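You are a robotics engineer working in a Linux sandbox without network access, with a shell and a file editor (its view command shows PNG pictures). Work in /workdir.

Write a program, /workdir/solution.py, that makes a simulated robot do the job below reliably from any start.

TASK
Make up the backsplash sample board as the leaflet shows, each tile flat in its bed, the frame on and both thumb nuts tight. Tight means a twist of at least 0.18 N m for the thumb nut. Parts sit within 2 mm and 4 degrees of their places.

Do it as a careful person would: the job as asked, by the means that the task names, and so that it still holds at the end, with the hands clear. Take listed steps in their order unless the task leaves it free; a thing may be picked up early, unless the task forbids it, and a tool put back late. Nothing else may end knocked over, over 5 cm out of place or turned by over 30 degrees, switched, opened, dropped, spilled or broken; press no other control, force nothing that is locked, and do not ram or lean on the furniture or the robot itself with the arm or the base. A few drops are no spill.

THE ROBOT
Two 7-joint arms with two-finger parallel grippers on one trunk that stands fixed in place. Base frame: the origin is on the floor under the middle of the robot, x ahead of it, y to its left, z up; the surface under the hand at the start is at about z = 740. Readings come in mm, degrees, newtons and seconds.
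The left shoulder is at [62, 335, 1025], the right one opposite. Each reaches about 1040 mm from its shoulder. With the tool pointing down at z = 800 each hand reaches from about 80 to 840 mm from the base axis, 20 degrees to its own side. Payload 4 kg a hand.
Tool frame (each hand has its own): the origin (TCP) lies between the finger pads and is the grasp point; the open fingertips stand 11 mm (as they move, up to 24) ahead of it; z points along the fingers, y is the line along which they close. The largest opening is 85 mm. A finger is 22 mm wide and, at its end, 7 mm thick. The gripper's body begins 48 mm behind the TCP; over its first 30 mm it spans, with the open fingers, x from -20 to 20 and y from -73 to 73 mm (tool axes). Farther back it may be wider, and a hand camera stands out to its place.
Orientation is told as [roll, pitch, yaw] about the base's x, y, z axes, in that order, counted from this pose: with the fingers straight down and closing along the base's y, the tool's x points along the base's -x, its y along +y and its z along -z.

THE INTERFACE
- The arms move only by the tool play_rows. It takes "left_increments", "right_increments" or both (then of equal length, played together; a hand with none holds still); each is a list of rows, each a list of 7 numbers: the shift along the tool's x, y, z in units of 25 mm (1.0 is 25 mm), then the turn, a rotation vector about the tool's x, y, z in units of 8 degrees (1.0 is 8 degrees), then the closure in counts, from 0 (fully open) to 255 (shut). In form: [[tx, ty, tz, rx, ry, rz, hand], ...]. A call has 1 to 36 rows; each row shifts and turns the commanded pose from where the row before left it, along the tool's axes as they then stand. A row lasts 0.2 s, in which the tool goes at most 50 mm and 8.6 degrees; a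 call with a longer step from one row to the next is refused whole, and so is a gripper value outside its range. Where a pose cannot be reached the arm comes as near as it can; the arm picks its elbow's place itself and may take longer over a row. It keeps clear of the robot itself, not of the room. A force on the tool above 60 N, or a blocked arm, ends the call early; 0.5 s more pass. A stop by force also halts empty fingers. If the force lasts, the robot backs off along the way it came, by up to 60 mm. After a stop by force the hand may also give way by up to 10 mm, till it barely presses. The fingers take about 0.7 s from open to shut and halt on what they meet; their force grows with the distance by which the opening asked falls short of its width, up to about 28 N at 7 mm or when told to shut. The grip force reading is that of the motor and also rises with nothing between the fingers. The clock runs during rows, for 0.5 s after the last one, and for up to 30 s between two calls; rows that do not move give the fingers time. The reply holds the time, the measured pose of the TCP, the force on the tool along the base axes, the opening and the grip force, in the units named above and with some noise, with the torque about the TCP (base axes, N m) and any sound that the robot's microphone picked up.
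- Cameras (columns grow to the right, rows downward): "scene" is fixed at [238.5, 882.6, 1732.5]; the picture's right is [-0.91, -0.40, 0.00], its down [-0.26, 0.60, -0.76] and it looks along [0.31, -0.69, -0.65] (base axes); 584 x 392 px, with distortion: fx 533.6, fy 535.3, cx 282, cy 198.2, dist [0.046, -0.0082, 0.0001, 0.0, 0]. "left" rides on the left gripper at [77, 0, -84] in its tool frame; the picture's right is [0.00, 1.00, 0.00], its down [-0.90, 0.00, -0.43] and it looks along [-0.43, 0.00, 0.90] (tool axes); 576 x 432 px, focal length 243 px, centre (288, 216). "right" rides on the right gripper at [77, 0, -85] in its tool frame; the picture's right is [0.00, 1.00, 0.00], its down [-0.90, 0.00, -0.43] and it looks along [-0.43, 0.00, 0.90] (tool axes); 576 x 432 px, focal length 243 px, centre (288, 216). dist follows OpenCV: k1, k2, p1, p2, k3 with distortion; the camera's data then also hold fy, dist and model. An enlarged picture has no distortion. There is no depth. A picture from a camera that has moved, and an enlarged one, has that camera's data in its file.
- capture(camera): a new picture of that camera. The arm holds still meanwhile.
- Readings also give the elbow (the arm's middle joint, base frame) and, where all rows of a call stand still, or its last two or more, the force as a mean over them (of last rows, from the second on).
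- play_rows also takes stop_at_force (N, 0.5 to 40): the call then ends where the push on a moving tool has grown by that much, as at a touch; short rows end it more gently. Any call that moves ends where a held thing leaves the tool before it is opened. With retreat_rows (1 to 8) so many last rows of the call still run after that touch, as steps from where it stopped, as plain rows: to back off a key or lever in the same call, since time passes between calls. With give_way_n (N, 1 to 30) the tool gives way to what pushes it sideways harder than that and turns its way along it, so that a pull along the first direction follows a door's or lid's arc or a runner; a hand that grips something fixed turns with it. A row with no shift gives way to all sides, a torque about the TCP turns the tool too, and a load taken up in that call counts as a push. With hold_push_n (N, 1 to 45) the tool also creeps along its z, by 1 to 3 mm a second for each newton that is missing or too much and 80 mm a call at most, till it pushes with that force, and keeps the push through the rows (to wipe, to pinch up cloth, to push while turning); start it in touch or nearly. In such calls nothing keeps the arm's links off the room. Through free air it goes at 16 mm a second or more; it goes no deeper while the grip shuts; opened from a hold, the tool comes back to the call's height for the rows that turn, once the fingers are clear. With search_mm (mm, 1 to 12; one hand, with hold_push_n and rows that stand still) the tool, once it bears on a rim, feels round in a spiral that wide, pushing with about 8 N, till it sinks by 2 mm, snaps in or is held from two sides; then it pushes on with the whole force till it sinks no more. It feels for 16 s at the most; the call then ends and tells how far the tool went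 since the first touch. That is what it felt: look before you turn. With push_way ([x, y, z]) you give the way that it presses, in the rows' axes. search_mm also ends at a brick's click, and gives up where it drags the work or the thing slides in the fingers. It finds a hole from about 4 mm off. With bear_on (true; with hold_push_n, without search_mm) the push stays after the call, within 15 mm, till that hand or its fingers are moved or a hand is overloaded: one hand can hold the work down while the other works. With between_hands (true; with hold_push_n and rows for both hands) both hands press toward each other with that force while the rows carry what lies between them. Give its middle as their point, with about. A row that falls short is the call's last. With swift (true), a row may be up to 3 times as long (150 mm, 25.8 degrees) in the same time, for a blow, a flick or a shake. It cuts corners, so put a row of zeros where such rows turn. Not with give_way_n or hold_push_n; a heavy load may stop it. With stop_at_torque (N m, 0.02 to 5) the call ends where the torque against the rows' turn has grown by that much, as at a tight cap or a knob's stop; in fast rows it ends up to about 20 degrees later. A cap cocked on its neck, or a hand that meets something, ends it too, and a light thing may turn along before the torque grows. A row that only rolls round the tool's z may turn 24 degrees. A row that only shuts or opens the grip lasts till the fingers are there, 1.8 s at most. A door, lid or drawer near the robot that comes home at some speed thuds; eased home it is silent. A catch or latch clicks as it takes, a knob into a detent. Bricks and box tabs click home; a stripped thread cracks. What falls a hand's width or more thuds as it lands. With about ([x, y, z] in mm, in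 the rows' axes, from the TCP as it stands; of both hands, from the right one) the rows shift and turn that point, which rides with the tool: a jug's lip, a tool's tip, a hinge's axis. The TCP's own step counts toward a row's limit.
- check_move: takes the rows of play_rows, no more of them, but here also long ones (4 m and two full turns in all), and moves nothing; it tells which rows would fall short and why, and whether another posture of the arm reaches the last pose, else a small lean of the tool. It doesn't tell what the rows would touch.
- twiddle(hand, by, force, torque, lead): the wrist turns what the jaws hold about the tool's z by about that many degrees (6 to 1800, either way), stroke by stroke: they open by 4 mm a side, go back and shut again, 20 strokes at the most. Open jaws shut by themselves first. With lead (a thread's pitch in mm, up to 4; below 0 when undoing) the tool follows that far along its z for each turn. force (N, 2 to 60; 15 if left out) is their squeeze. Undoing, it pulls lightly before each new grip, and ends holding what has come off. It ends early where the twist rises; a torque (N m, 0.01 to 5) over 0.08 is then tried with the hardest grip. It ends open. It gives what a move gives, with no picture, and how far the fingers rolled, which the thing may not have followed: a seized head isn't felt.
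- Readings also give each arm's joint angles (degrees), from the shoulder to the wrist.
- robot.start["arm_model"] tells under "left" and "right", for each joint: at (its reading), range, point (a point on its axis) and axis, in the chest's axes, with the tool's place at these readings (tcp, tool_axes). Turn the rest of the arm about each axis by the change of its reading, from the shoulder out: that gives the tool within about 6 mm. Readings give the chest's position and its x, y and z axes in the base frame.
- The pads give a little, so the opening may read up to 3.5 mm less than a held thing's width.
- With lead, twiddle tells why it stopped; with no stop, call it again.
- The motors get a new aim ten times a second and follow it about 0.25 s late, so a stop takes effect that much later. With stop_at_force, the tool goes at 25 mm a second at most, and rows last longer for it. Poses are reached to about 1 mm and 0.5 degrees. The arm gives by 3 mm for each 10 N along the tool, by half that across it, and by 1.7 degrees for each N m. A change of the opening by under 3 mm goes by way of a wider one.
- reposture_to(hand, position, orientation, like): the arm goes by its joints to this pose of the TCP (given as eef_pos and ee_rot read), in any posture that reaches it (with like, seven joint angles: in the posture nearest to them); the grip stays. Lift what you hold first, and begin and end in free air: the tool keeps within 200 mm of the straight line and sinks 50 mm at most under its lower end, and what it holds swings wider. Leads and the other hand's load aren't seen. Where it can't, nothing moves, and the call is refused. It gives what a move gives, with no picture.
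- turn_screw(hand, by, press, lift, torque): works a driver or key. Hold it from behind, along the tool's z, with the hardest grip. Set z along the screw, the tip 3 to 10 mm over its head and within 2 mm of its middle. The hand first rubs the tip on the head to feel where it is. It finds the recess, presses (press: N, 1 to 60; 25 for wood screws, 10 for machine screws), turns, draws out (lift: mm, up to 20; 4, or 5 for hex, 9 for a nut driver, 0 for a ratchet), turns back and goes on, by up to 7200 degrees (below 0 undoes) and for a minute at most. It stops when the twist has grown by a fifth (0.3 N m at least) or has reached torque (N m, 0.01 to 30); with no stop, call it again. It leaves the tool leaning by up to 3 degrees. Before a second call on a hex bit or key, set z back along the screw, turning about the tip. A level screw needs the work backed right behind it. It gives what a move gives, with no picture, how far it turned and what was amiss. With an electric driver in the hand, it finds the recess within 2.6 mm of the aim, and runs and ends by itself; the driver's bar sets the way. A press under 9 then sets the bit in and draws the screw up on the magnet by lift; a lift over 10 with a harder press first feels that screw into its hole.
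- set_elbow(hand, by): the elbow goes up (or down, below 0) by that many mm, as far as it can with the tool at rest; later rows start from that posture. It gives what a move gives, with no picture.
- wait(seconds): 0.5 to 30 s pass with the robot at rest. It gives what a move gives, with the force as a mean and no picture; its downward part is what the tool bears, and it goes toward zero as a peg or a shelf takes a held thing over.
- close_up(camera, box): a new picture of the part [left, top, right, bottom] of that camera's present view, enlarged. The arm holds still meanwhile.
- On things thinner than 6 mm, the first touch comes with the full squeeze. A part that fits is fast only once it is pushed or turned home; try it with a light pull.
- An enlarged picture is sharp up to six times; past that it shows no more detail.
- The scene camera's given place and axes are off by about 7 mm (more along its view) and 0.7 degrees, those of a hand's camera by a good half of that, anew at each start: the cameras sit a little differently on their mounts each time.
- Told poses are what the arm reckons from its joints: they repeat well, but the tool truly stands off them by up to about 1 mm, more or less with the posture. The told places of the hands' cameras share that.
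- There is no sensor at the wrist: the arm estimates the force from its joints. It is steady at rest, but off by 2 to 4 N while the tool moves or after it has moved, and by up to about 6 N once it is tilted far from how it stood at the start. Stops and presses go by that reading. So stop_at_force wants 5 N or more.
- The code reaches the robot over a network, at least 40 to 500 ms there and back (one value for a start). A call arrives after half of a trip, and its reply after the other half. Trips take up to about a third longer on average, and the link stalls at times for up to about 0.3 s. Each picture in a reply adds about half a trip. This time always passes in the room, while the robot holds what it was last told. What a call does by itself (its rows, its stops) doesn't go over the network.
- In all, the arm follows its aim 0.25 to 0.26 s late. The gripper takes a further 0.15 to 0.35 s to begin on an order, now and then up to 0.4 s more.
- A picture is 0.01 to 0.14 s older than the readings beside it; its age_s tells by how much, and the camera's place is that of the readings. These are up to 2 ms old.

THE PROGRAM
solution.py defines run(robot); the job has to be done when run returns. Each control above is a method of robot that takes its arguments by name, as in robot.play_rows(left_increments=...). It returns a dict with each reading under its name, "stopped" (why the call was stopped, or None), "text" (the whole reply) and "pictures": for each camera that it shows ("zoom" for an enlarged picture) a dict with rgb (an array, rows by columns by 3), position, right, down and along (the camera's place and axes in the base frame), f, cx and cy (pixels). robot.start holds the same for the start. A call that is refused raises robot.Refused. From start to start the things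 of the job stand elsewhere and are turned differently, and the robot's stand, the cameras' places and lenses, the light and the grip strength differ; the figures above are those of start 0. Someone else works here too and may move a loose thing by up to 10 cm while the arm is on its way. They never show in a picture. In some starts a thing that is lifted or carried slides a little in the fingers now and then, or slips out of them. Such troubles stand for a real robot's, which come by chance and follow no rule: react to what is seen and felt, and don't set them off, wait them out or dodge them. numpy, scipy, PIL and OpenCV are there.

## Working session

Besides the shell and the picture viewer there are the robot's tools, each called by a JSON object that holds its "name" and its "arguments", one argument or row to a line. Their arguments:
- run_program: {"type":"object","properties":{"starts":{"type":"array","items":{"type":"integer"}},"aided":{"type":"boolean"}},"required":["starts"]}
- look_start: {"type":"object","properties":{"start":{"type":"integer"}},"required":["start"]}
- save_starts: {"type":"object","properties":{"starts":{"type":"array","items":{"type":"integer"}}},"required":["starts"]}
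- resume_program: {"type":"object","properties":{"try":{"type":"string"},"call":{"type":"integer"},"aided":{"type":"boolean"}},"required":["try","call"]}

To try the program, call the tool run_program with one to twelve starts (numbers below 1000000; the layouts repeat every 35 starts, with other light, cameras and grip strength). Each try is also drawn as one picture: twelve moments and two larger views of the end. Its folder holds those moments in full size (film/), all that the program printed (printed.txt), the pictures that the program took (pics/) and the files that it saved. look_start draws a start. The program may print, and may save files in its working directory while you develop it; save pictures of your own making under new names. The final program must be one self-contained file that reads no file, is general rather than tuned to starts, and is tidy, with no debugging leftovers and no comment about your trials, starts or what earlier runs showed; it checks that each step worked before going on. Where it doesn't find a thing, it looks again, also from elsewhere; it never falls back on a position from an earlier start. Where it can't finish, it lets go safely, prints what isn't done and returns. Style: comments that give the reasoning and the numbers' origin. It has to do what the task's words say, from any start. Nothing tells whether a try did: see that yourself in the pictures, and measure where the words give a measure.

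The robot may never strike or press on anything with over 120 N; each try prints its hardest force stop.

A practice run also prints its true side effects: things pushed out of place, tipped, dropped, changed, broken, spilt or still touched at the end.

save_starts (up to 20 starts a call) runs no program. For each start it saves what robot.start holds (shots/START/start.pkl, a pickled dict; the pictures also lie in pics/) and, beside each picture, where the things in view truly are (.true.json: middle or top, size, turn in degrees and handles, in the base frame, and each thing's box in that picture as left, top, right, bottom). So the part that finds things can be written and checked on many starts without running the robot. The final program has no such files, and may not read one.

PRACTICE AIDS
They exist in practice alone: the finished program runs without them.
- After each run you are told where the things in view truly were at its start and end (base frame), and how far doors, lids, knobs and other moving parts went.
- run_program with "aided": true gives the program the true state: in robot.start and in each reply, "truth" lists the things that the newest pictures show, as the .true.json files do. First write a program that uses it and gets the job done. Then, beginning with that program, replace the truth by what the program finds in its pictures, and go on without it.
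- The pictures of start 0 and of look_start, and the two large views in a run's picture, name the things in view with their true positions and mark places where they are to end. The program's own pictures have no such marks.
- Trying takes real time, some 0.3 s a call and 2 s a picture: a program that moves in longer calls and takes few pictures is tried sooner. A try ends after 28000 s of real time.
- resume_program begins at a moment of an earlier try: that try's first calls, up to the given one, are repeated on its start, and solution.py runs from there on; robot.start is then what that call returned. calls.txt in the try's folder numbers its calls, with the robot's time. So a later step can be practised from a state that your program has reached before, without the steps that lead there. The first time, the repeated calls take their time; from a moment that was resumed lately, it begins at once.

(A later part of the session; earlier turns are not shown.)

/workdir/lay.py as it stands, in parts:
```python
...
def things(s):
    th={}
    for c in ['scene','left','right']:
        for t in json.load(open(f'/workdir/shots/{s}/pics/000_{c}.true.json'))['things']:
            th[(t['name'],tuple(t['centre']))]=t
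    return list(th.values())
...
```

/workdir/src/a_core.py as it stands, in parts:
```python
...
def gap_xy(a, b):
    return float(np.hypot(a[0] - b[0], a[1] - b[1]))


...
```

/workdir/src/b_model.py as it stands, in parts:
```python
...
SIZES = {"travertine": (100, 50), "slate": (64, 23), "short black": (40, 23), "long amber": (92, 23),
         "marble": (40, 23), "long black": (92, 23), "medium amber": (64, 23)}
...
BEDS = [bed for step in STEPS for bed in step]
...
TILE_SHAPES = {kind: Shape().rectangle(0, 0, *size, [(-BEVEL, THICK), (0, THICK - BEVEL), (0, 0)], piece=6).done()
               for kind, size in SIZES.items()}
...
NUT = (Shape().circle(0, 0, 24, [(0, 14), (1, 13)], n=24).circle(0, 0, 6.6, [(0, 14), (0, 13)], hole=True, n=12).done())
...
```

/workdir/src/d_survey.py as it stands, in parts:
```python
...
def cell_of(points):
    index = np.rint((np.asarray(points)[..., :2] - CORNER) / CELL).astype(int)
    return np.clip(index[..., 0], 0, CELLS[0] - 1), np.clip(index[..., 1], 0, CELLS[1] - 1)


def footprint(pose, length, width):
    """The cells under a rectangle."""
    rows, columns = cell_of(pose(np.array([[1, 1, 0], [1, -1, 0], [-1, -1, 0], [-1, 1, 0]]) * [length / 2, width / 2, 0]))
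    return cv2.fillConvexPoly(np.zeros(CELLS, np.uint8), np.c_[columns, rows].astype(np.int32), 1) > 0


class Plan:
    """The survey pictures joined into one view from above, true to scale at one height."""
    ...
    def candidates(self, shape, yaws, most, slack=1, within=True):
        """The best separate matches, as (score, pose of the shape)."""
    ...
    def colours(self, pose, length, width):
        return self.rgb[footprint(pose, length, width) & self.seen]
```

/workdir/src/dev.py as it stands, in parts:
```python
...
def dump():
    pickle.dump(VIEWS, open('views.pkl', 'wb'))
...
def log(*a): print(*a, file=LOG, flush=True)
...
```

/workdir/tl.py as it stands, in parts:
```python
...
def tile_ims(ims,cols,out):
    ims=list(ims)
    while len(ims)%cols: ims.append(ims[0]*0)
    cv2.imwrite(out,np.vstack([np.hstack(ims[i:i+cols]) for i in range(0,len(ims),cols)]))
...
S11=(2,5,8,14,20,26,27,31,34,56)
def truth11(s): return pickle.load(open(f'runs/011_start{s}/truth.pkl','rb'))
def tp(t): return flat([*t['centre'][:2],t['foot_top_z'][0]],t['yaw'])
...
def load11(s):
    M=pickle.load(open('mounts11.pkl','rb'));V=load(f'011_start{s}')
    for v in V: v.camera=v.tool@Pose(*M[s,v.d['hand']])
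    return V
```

View /workdir/pics/plans.png

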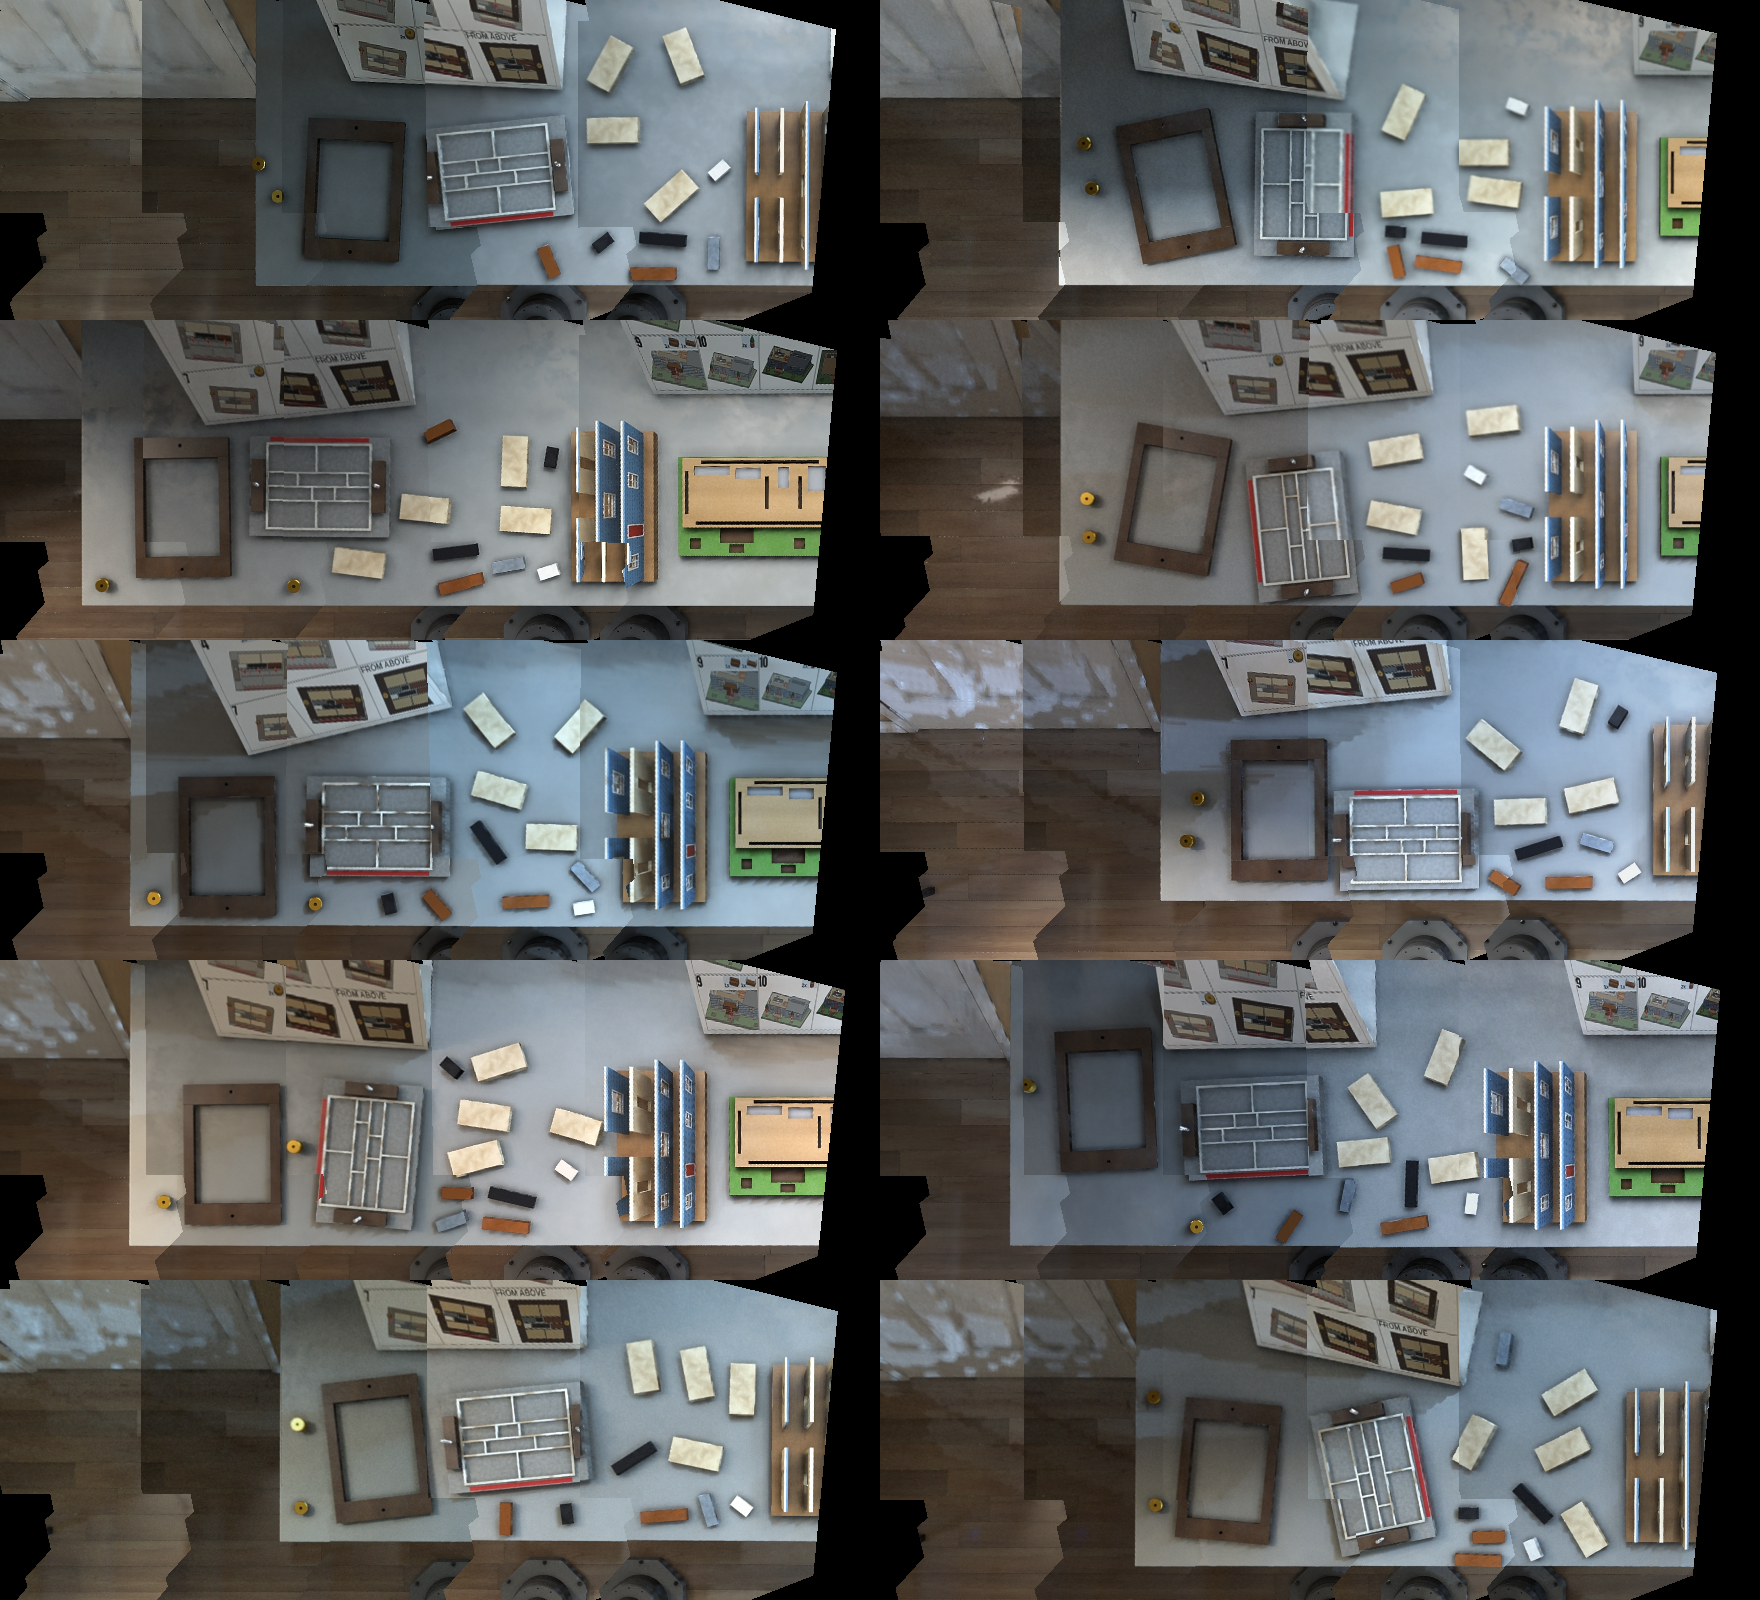

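```bash
cd /workdir && cat > t5.py <<'EOF'
from tl import *
ims=[]
for s in S11:
    V=[v for v in load11(s) if v.tag=='survey'];pl=Plan(V,740)
    c=cv2.blur(pl.change.max(0),(3,3)); rgb=cv2.blur(pl.rgb,(3,3))+4
    warm=np.log(rgb[...,0]/rgb[...,2])
    im=np.dstack([np.clip(c*50,0,255),np.clip(warm*400+100,0,255)*0+(warm>.3)*120,(c>2.5)*200])*pl.seen[...,None]
    ims.append(im[::-1,::-1].astype(np.uint8))
tile_ims(ims[:6],2,'pics/plans.png')
EOF
python3 t5.py
```

```text
(no output)
```

View /workdir/pics/plans.png

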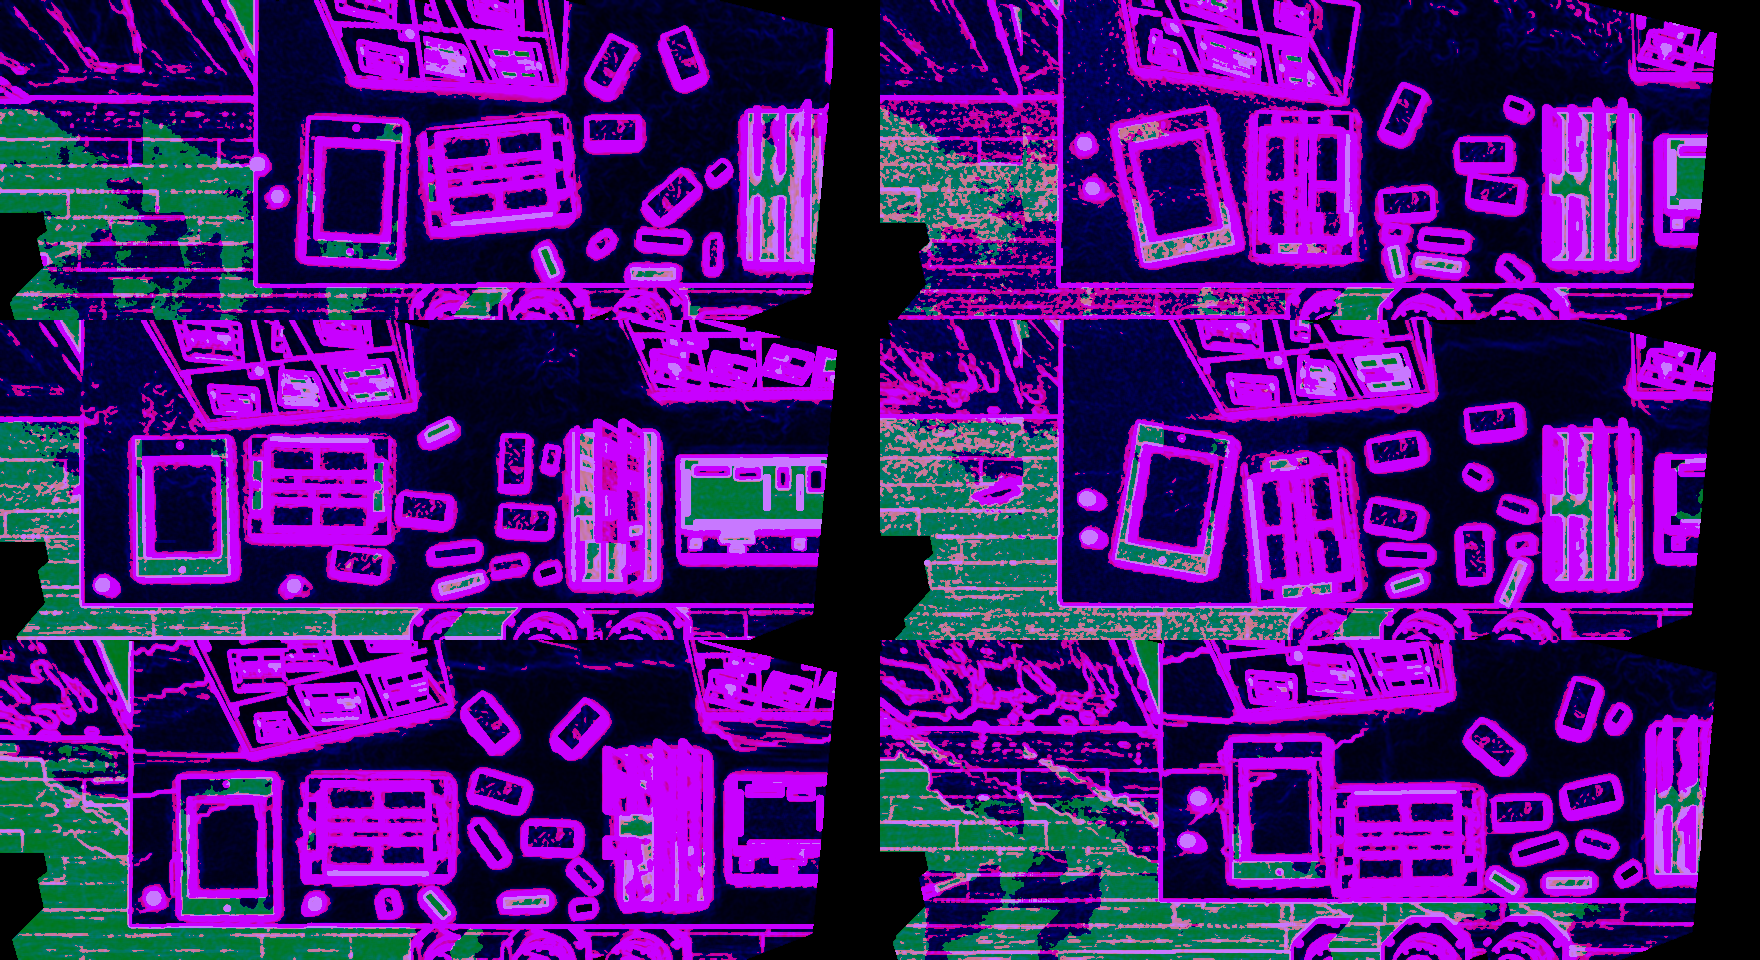

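```bash
cd /workdir && cat > t6.py <<'EOF'
from tl import *
KIND=[b[0] for b in BEDS]
rows=[]
for s in S11:
    T=truth11(s)
    V=[v for v in load11(s) if v.tag=='survey'];pl=Plan(V,750)
    F=[tp(t) for t in T if 'frame' in t['name']][0]
    free=~footprint(tp(T[0]),290,204)&~(footprint(F,286,200)&~footprint(F,186,140))
    plain=cv2.morphologyEx((cv2.blur(pl.change.max(0),(3,3))<3).astype(np.uint8)*pl.seen,cv2.MORPH_OPEN,np.ones((4,4)))
    n,lab,stats,_=cv2.connectedComponentsWithStats(plain,connectivity=4)
    big=(stats[:,4]>1500)[lab]&(plain>0)
    for kind in('travertine','slate','marble','long black','nut'):
        sh=NUT if kind=='nut' else TILE_SHAPES[kind];l,w=SIZES.get(kind,(26,26))
        for a,p in pl.candidates(sh,range(0,180,4) if kind!='nut' else[0],25,within=free):
            m=[i for i,t in enumerate(T) if gap_xy(t['centre'],p.p)<5 and abs(t['size'][0]-l)<3]
            on=[i for i,t in enumerate(T) if footprint(tp(t),t['size'][0]+10,t['size'][1]+10)[cell_of(p.p)] and i not in(0,)and 'model' not in t['name']]
            k=10 if kind=='nut' else 8
            col=pl.colours(p,l-k,w-k)+4;rm=footprint(p,l+60,w+60)&~footprint(p,l+20,w+20)&pl.seen
            if len(col)<5: continue
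            ring=np.median(pl.rgb[rm&big] if (rm&big).sum()>20 else pl.rgb[rm],0)+4
            c=np.median(col,0); lc=np.log(c/ring)
            even=np.median(np.abs(np.log(col/c)).max(1)); even9=np.percentile(np.abs(np.log(col/c)).max(1),85)
            rows.append((s,kind,(KIND[m[0]-1] if m[0]<11 else 'nut') if m else ('on' if on else 'false'),a,lc.mean(),lc[0]-lc[2],lc[0]-lc[1],even9,big[rm].mean(),p.p[0],p.p[1]))
pickle.dump(rows,open('cands.pkl','wb'))
for k in sorted(set(r[2] for r in rows)):
    x=np.array([r[3:9] for r in rows if r[2]==k]);print(k,len(x),*[f'{n} {np.round(np.percentile(x[:,i],[0,50,100]),2)}' for i,n in enumerate(['score','lum','rb','rg','even','ring'])])
EOF
python3 t6.py
```

```text
false 1090 score [0.48 0.62 0.8 ] lum [-1.44 -0.41  0.77] rb [-0.9   0.14  1.14] rg [-0.48  0.06  1.15] even [0.03 0.6  1.78] ring [0.   0.   0.59]
long amber 10 score [0.76 0.83 0.85] lum [-0.76 -0.68 -0.63] rb [1.09 1.13 1.18] rg [0.52 0.53 0.55] even [0.1  0.14 0.16] ring [0.27 0.58 0.92]
long black 9 score [0.78 0.8  0.83] lum [-1.59 -1.46 -1.33] rb [-0.1  -0.07 -0.01] rg [-0.01  0.    0.03] even [0.03 0.07 0.12] ring [0.5  0.71 0.89]
marble 10 score [0.75 0.77 0.82] lum [0.18 0.38 0.43] rb [0.03 0.1  0.2 ] rg [0.02 0.06 0.11] even [0.   0.01 0.02] ring [0.54 0.76 0.96]
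medium amber 10 score [0.8  0.84 0.86] lum [-0.79 -0.72 -0.58] rb [1.15 1.21 1.25] rg [0.54 0.56 0.58] even [0.02 0.05 0.23] ring [0.28 0.45 0.92]
nut 20 score [0.77 0.82 0.84] lum [-1.09 -0.52  0.54] rb [0.31 1.43 1.75] rg [0.   0.28 0.41] even [0.14 0.27 0.69] ring [0.45 0.79 0.95]
on 45 score [0.49 0.59 0.79] lum [-1.49 -0.62  0.44] rb [-0.14  0.32  1.41] rg [-0.06  0.17  0.56] even [0.06 0.79 1.44] ring [0.25 0.62 0.97]
short black 10 score [0.66 0.79 0.83] lum [-1.54 -1.34 -1.06] rb [-0.07 -0.04  0.05] rg [-0.    0.02  0.05] even [0.06 0.14 0.17] ring [0.32 0.72 0.96]
slate 8 score [0.57 0.68 0.75] lum [-0.15 -0.11 -0.05] rb [-0.14 -0.12 -0.11] rg [-0.07 -0.06 -0.03] even [0.06 0.07 0.17] ring [0.47 0.69 0.89]
travertine 38 score [0.73 0.78 0.83] lum [0.19 0.25 0.3 ] rb [0.23 0.27 0.31] rg [0.08 0.11 0.12] even [0.06 0.1  0.14] ring [0.47 0.83 0.96]
```

```bash
cd /workdir && grep -E "^##|board|after|down|hover" runs/009_start0/printed.txt | cut -c1-170; tail -3 runs/009_start0/printed.txt | cut -c1-600; cat runs/012_start8/log.txt | cut -c1-220 | head -50
```

```text
## travertine [ 2.2  -0.09 -1.16  0.11  1.01 -0.07] 0.83 35
 hover [ 0.01  0.77 -1.99 -0.96 -1.45  0.13] 0.95 18 [0.14 0.08 0.21 0.8  0.35 0.09]
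 board [ 0.26 -0.14 -0.57  0.1  -0.07  0.07] 1.0 56 [0.06 0.05 0.11 0.11 0.09 0.05]
 down [-0.45  0.39 -0.78  0.2  -0.05  0.1 ] [ 1.5 -0.7  2.4]
 after [-0.45 -0.35 -2.69  0.31  1.4  -0.17] 0.86 36 [0.09 0.04 0.15 0.3  0.13 0.06]
## travertine [ 0.75 -0.18 -1.7   0.1   0.16  0.11] 1.0 42
 hover [ 0.57 -0.09  0.55  0.69 -1.06 -0.33] 1.0 20 [0.11 0.08 0.16 1.05 0.28 0.07]
 board [-0.05 -0.43 -0.36  0.03 -0.03 -0.  ] 1.0 52 [0.1  0.14 0.21 0.14 0.11 0.05]
 down [ 1.96  0.3  -0.77  0.11  0.24 -0.33] [ 1.6 -1.4  2.2]
 after [-0.23  0.18 -0.84  0.32  0.26 -0.04] 0.9 38 [0.08 0.04 0.13 0.28 0.12 0.05]
## slate [ 0.61 -1.31 -1.1   0.06 -0.17  0.49] 0.75 18
 hover [-0.   -0.51 -0.03  0.03  0.12 -0.11] 0.67 6 [5.   0.5  1.26 2.99 4.08 0.67]
 board [-0.17  0.38  0.46  0.15  0.01 -0.1 ] 0.88 44 [0.08 0.05 0.15 0.07 0.1  0.05]
 down [ 0.26  0.31 -2.89 -0.06  0.02 -0.08] [ 2.7 -0.3 -0.1]
 after [-2.19 -0.05 -2.03 -0.12 -1.79  0.14] 0.88 21 [0.39 0.15 0.32 0.96 1.01 0.08]
## short black [ 1.58  0.18 -1.46  0.05 -0.09 -0.14] 1.0 16
 hover [-0.06 -0.   -0.04  0.04 -0.23  0.12] 0.83 5 [2.2  5.   2.48 2.31 1.78 2.33]
 board [-0.05 -0.02  0.13  0.1   0.05  0.06] 0.91 32 [0.1  0.03 0.14 0.09 0.13 0.05]
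 down [ 0.85  0.13  3.69  0.15  0.08 -0.28] [ 2.5 -0.6  2.2]
 after [ 1.33 -0.57  0.46 -0.77 -1.32 -0.05] 1.0 16 [0.24 0.14 0.34 0.83 0.35 0.15]
## long amber [ 0.44 -0.02 -1.71  0.05  0.12  0.47] 1.0 32
 hover [-0.47 -0.3  -2.9  -0.06  0.5  -0.18] 0.85 11 [0.57 0.47 0.87 2.99 1.69 0.2 ]
 board [ 0.19 -0.23 -0.24  0.14  0.07 -0.03] 1.0 74 [0.04 0.04 0.07 0.06 0.06 0.03]
 down [ 1.11 -0.49  3.05 -0.17  0.07 -0.02] [ 1.7 -0.8  2.4]
 after [ 1.49 -0.32  0.14  0.24  0.56  0.03] 0.56 18 [1.21 0.34 2.64 1.91 1.97 0.15]
## marble [ 0.23 -1.41 -1.5  -0.01 -0.14  0.32] 1.0 16
 hover [-0.01  1.26  0.73 -0.05 -0.53  0.21] 0.4 2 [5.   1.1  1.27 2.99 4.6  3.92]
 board [-0.28  0.2   0.05  0.07 -0.    0.03] 1.0 34 [0.07 0.07 0.18 0.09 0.12 0.06]
 down [-0.    0.73 -4.44 -0.34 -0.05 -0.37] [ 1.6 -2.1  3.3]
 after [-2.3  -0.08 -2.33 -0.75 -2.61  0.29] 0.81 13 [0.38 0.14 0.42 0.84 1.89 0.18]
## long black [ 0.59 -0.01 -1.82  0.04  0.05  0.13] 1.0 32
 hover [ 0.11  0.08 -0.14  0.66 -0.29 -0.  ] 0.93 14 [0.26 0.35 0.34 2.31 0.61 0.07]
 board [ 0.18 -0.16 -0.27  0.04  0.01 -0.01] 0.85 40 [0.09 0.07 0.22 0.12 0.12 0.06]
 down [ 0.04 -0.14  1.74 -0.08 -0.03  0.13] [ 0.5 -0.8  2.1]
 after [ 1.   -0.23  1.2  -0.6  -1.21 -0.05] 0.94 30 [0.16 0.16 0.28 0.99 0.23 0.05]
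## medium amber [ 0.71 -0.87 -1.68  0.06 -0.05 -0.31] 1.0 24
 hover [-1.12 -0.54 -0.57 -0.54 -1.16  1.22] 1.0 11 [0.25 0.13 0.32 0.72 0.26 0.13]
 board [-0.16 -0.44  0.1   0.   -0.02  0.03] 0.87 26 [0.1  0.14 0.29 0.14 0.13 0.08]
 down [-0.02  0.68 -0.58 -0.18 -0.08 -0.19] [-0.5 -1.7  2.6]
 after [ 1.77  0.44  2.13  0.31 -2.01 -0.1 ] 1.0 24 [0.19 0.15 0.29 0.91 0.28 0.09]
## travertine [-0.45 -0.67 -2.12 -0.    0.81 -0.43] 0.86 36
 hover [-0.88  0.55  0.4   0.08 -0.6  -0.11] 0.8 20 [0.59 0.54 1.62 2.12 2.38 0.63]
 board [-0.08  0.48  0.22  0.02  0.03 -0.01] 0.95 18 [0.15 0.06 0.2  0.14 0.15 0.13]
 down [ 0.38  0.44  5.25  0.05 -0.27 -0.01] [ 0.7 -1.5  1.4]
 after [ 0.99  0.22 -1.01  0.31  1.04  0.11] 0.86 36 [0.09 0.05 0.16 0.38 0.16 0.07]
 down [ 0.38  0.44  5.25  0.05 -0.27 -0.01] [ 0.7 -1.5  1.4]
 after [ 0.99  0.22 -1.01  0.31  1.04  0.11] 0.86 36 [0.09 0.05 0.16 0.38 0.16 0.07]
[754.0, 764.0] 0 [754.0, 764.0] 0 [740.0, 750.0] 0 [754.0, 764.0] 0 [753.0, 776.0] 41 [740.0, 750.0] 0 [754.0, 764.0] 0 [754.0, 764.0] 0 [754.0, 764.0] 0 [740.0, 750.0] 0 
cal [ 1.28 -0.35  8.77  0.35  0.03 -0.05] [722.98, 238.1, 740.0] yaw 89.58 tilt 0.00 0.23194375920884266
frame [-0.15 -0.97 -1.89 -0.09 -0.28 -0.06] s0.92 w0.79 n175
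touch [683.7, 430.5, 764.1] [0.0, -0.2, -179.0] F [-1.2, -1.6, -0.3] o 32.0 0.4 err [-0.6, -0.5, -0.0, -0.0, -0.2, -0.1] stopped in row 8 (left hand): the force on the tool changed  t 40.1
grip [683.7, 430.1, 766.5] [0.0, -0.1, -179.0] F [-1.6, -0.8, 0.5] o 20.0 35.6 err [-0.6, -0.1, 0.2, -0.0, -0.1, -0.1]  t 42.1
lifted [683.5, 430.3, 836.5] [0.2, -0.1, -179.0] F [1.1, 0.5, -3.2] o 20.0 36.3 err [-0.8, -0.3, 0.2, -0.2, -0.1, -0.1]  t 44.7
held [-0.07 -0.02 -2.04  0.53 -0.22  0.34] s0.96 w0.89 n32
hover [637.9, 240.2, 819.5] [0.5, -0.5, 89.5] F [0.9, -0.7, -1.5] o 20.0 35.6 err [-0.6, 0.5, 0.7, 0.0, -0.2, -0.2]  t 51.5
hover [ 0.34 -0.05 -0.3  -0.53  1.25  0.16] s0.92 w0.78 n29
board [ 0.99 -0.31 -1.61  0.11  0.03  0.04] s0.73 w0.47 n145
settled [-0.09 -0.44 -0.15  0.09  0.08  0.08]
down [639.9, 241.4, 806.1] [-0.4, 0.4, 89.0] F [0.9, 0.8, 1.1] o 20.0 35.9 err [-0.4, -0.6, -0.3, 0.4, -0.6, 0.2]  t 60.3
[  0.54  -1.44 -15.04   0.39  -0.52   0.18]
down [639.7, 241.4, 798.5] [-0.6, 0.5, 88.9] F [-2.1, 1.0, 2.5] o 20.0 36.3 err [-0.4, -0.4, -0.7, 0.6, -0.5, 0.3]  t 61.7
[ 0.42 -1.24 -7.45  0.58 -0.42  0.29]
down [639.2, 241.5, 797.1] [-0.4, 0.7, 89.1] F [-1.3, -1.8, 0.2] o 20.0 36.1 err [-0.5, 0.1, -0.1, 0.4, -0.3, 0.1] stopped in row 4 (left hand): the force on the tool changed  t 63.0
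[ 0.3  -0.74 -6.05  0.39 -0.22  0.08]
down [1.34 0.18 4.93 3.61 2.35 0.1 ] s0.79 w0.62 n22
   truth [([723.0, 239.0, 762.0], 89.0, 0, [740.0, 784.0]), ([723.0, 240.0, 769.0], -90.0, 0, [764.0, 773.0])]
nut [ 0.09 -0.38 -0.47  0.02 -0.05  0.  ] s0.89 w1.00 n47
grip [530.1, 292.8, 768.7] [0.0, -0.2, 180.0] F [0.5, 0.0, 0.2] o 25.6 35.9 err [0.5, -0.2, -0.6, 0.0, -0.4, 0.0]  t 77.4
held [ 0.32  0.23 -0.57  0.75 -0.88  0.  ] s0.80 w0.90 n45
touch [724.5, 359.9, 808.3] [-0.1, 0.1, 180.0] F [-0.5, -0.4, -0.9] o 25.6 35.8 err [1.0, 0.5, 0.0, 0.2, 0.1, -0.0] stopped in row 12 (left hand): the force on the tool changed t 91.1
[ 0.64  1.14  3.35  0.1   0.1  -0.  ] time: 91.1
left_eef_pos: [724.5, 359.9, 808.3]
left_ee_rot: [-0.1, 0.1, 180.0]
left_contact_force: [-0.5, -0.4, -0.9]
left_torque: [-0.03, -0.28, -0.17]
left_opening: 25.6
left_gripper_force: 35.8
left_joint angles: [2.4, 61.6, 14.2, 49.2, -13.2, 70.4, 8.9]
left_elbow: [431.1, 320.0, 1224.0]
right_eef_pos: [519.9, -520.0, 1049.6]
right_ee_rot: [-0.1, 0.0, 90.1]
right_contact_force: [2.6, -0.5, -0.2]
right_torque: [0.02, 0.31, -0.02]
right_opening: 85.1
right_gripper_force: 0.0
right_joint angles: [-21.5, 26.2, 1.9, 71.7, -0.9, 82.1, -66.6]
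right_elbow: [231.1, -403.1, 1402.1]
left joints allow a turn about the tool's z of: [190.0, -200.0]
chest position: [0.3, -0.2, 1024.7]
chest axes: [[1.0, 0.0, 0.0], [0.0, 1.0, 0.0], [0.0, 0.0, 1.0]]
stopped in row 12 (left hand): the force on the tool changed by as much as was asked; the commanded pose now lies on the row's line, as far along as the tool got
twiddle [724.3, 360.4, 806.5] [0.4, -0.4, 10.0] F [0.9, -1.7, -0.5] o 38.3 0.1 err [0.8, 0.0, 1.8, 0.6, -0.8, 170.0]  t 153.6
[  0.44   0.64   5.15   0.54  -0.65 170.  ] time: 153.6
left_eef_pos: [724.3, 360.4, 806.5]
left_ee_rot: [0.4, -0.4, 10.0]
left_contact_force: [0.9, -1.7, -0.5]
left_mean force: [0.7, -1.47, -0.97]
left_torque: [0.28, 0.07, -0.09]
```

```bash
cd /workdir && cat > t7.py <<'EOF'
from lay import *
out=[]
for s in range(35):
    T=things(s); walls=[t for t in T if 'model' in t['name']]
    if not walls: continue
    wy=max(t['centre'][1] for t in walls)+3
    for t in T:
        if 'strip' in t['name'] or 'trav' in t['name']:
            a=np.radians(t['yaw']);w=t['size'][1]
            ext=abs(np.cos(a))*(w/2+5+38)+abs(np.sin(a))*21
            if 480<t['centre'][0]<860: out.append((round(t['centre'][1]-ext-wy),s,t['name'],t['centre'][:2],t['yaw']))
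print(*sorted(out)[:8],sep='\n')
EOF
python3 t7.py; grep -n "twiddle\|nut" runs/012_start8/log.txt | cut -c1-250; grep -v "^left_\|^right_\|^chest" runs/012_start8/log.txt | tail -32 | cut -c1-400
```

```text
(-5, 28, 'long glass strip', [545.0, -532.0], 171.0)
(2, 15, 'short marble strip', [551.0, -424.0], -160.0)
(2, 22, 'short marble strip', [508.0, -476.0], -5.0)
(3, 8, 'short glass strip', [782.0, -224.0], 170.0)
(3, 10, 'medium slate strip', [654.0, -424.0], -9.0)
(4, 22, 'long glass strip', [802.0, -472.0], -19.0)
(5, 12, 'travertine tile', [814.0, -408.0], 19.0)
(6, 0, 'medium slate strip', [673.0, -573.0], 178.0)
19:nut [ 0.09 -0.38 -0.47  0.02 -0.05  0.  ] s0.89 w1.00 n47
44:twiddle [724.3, 360.4, 806.5] [0.4, -0.4, 10.0] F [0.9, -1.7, -0.5] o 38.3 0.1 err [0.8, 0.0, 1.8, 0.6, -0.8, 170.0]  t 153.6
60:twiddle [724.2, 360.4, 804.8] [-0.1, -0.4, 9.6] F [1.6, -2.7, -1.1] o 38.9 0.1 err [0.7, 0.0, 3.5, 0.6, -0.0, 170.4]  t 213.9
76:twiddle [724.6, 359.7, 804.0] [-0.3, 0.6, 167.4] F [-0.1, 0.8, -1.9] o 38.0 0.0 err [1.1, 0.7, 4.3, 0.3, 0.6, 12.6] the twist at the wrist rose to the torque asked for t 277.6
93:nut [ 0.25 -0.3  -0.15 -0.07  0.05 -0.  ] s0.83 w0.90 n45
143:twiddle [721.9, 116.3, 808.7] [-0.4, 0.5, 0.4] F [1.0, -1.1, -0.8] o 38.0 0.0 err [0.1, -0.5, 2.5, -1.3, 0.3, 179.7]  t 373.9
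159:twiddle [721.9, 116.1, 805.8] [0.4, 0.5, 0.4] F [0.5, -0.4, -1.2] o 38.0 0.0 err [0.1, -0.3, 5.4, -1.3, -0.9, 179.7]  t 433.9
175:twiddle [721.7, 116.4, 805.1] [0.3, -1.2, 158.9] F [0.0, 0.0, -0.8] o 38.0 0.1 err [-0.1, -0.6, 6.1, 0.1, -1.6, 21.2] the twist at the wrist rose to the torque asked for t 496.3
grip [530.1, 292.8, 768.7] [0.0, -0.2, 180.0] F [0.5, 0.0, 0.2] o 25.6 35.9 err [0.5, -0.2, -0.6, 0.0, -0.4, 0.0]  t 77.4
held [ 0.32  0.23 -0.57  0.75 -0.88  0.  ] s0.80 w0.90 n45
touch [724.5, 359.9, 808.3] [-0.1, 0.1, 180.0] F [-0.5, -0.4, -0.9] o 25.6 35.8 err [1.0, 0.5, 0.0, 0.2, 0.1, -0.0] stopped in row 12 (left hand): the force on the tool changed t 91.1
[ 0.64  1.14  3.35  0.1   0.1  -0.  ] time: 91.1
left joints allow a turn about the tool's z of: [190.0, -200.0]
stopped in row 12 (left hand): the force on the tool changed by as much as was asked; the commanded pose now lies on the row's line, as far along as the tool got
twiddle [724.3, 360.4, 806.5] [0.4, -0.4, 10.0] F [0.9, -1.7, -0.5] o 38.3 0.1 err [0.8, 0.0, 1.8, 0.6, -0.8, 170.0]  t 153.6
[  0.44   0.64   5.15   0.54  -0.65 170.  ] time: 153.6
twiddle [724.2, 360.4, 804.8] [-0.1, -0.4, 9.6] F [1.6, -2.7, -1.1] o 38.9 0.1 err [0.7, 0.0, 3.5, 0.6, -0.0, 170.4]  t 213.9
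[  0.34   0.64   6.85   0.61   0.1  170.4 ] time: 213.9
twiddle [724.6, 359.7, 804.0] [-0.3, 0.6, 167.4] F [-0.1, 0.8, -1.9] o 38.0 0.0 err [1.1, 0.7, 4.3, 0.3, 0.6, 12.6] the twist at the wrist rose to the torque asked for t 277.6
[ 0.74  1.34  7.65  0.23  0.63 12.6 ] time: 277.6
   truth [([724.0, 361.0, 780.0], -49.0, 0, [773.0, 788.0]), ([531.0, 674.0, 747.0], 113.0, 0, [740.0, 754.0])]
nut [ 0.25 -0.3  -0.15 -0.07  0.05 -0.  ] s0.83 w0.90 n45
grip [531.1, 674.3, 769.1] [-0.2, 0.1, 180.0] F [1.0, -1.2, -2.8] o 24.8 35.5 err [0.3, -0.2, -0.8, 0.2, -0.2, -0.0]  t 292.6
held [ 1.35  0.01 -2.5   0.06 -1.53  0.  ] s0.77 w0.80 n44
touch [721.2, 118.4, 816.4] [0.1, -0.1, -179.8] F [0.2, 0.3, -0.8] o 24.8 35.8 err [-1.1, 0.8, 0.0, 0.2, -0.2, -0.2] stopped in row 7 (left hand): the force on the tool changed  t 308.1
[ 0.08  0.24 -2.41 -0.1  -0.1  -0.2 ] time: 308.1
left joints allow a turn about the tool's z of: [200.0, -170.0]
stopped in row 7 (left hand): the force on the tool changed by as much as was asked; the commanded pose now lies on the row's line, as far along as the tool got
search [721.8, 115.8, 811.2] [0.2, 0.3, -179.9] F [-0.6, 0.5, -1.0] o 24.8 35.3 err [0.0, 0.0, 0.0, 0.0, 0.0, 0.0] stopped in row 3 (left hand): it sank and bears again, or is t 310.8
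[ 0.68  2.84  2.79 -0.2   0.3  -0.1 ] time: 310.8
left joints allow a turn about the tool's z of: [200.0, -170.0]
the left tool went since the first touch: [0.7, -2.4, -5.1]
stopped in row 3 (left hand): it sank and bears again, or is held from two sides; the commanded pose is now the measured one
twiddle [721.9, 116.3, 808.7] [-0.4, 0.5, 0.4] F [1.0, -1.1, -0.8] o 38.0 0.0 err [0.1, -0.5, 2.5, -1.3, 0.3, 179.7]  t 373.9
[  0.78   2.34   5.29  -0.78   0.63 179.6 ] time: 373.9
twiddle [721.9, 116.1, 805.8] [0.4, 0.5, 0.4] F [0.5, -0.4, -1.2] o 38.0 0.0 err [0.1, -0.3, 5.4, -1.3, -0.9, 179.7]  t 433.9
[  0.78   2.54   8.19  -0.79  -0.62 179.6 ] time: 433.9
twiddle [721.7, 116.4, 805.1] [0.3, -1.2, 158.9] F [0.0, 0.0, -0.8] o 38.0 0.1 err [-0.1, -0.6, 6.1, 0.1, -1.6, 21.2] the twist at the wrist rose to the torque asked for t 496.3
[ 0.58  2.24  8.89 -0.08 -1.24 21.1 ] time: 496.3
   truth [([724.0, 361.0, 780.0], -49.0, 0, [773.0, 788.0]), ([722.0, 117.0, 780.0], 86.0, 0, [773.0, 788.0])]
```

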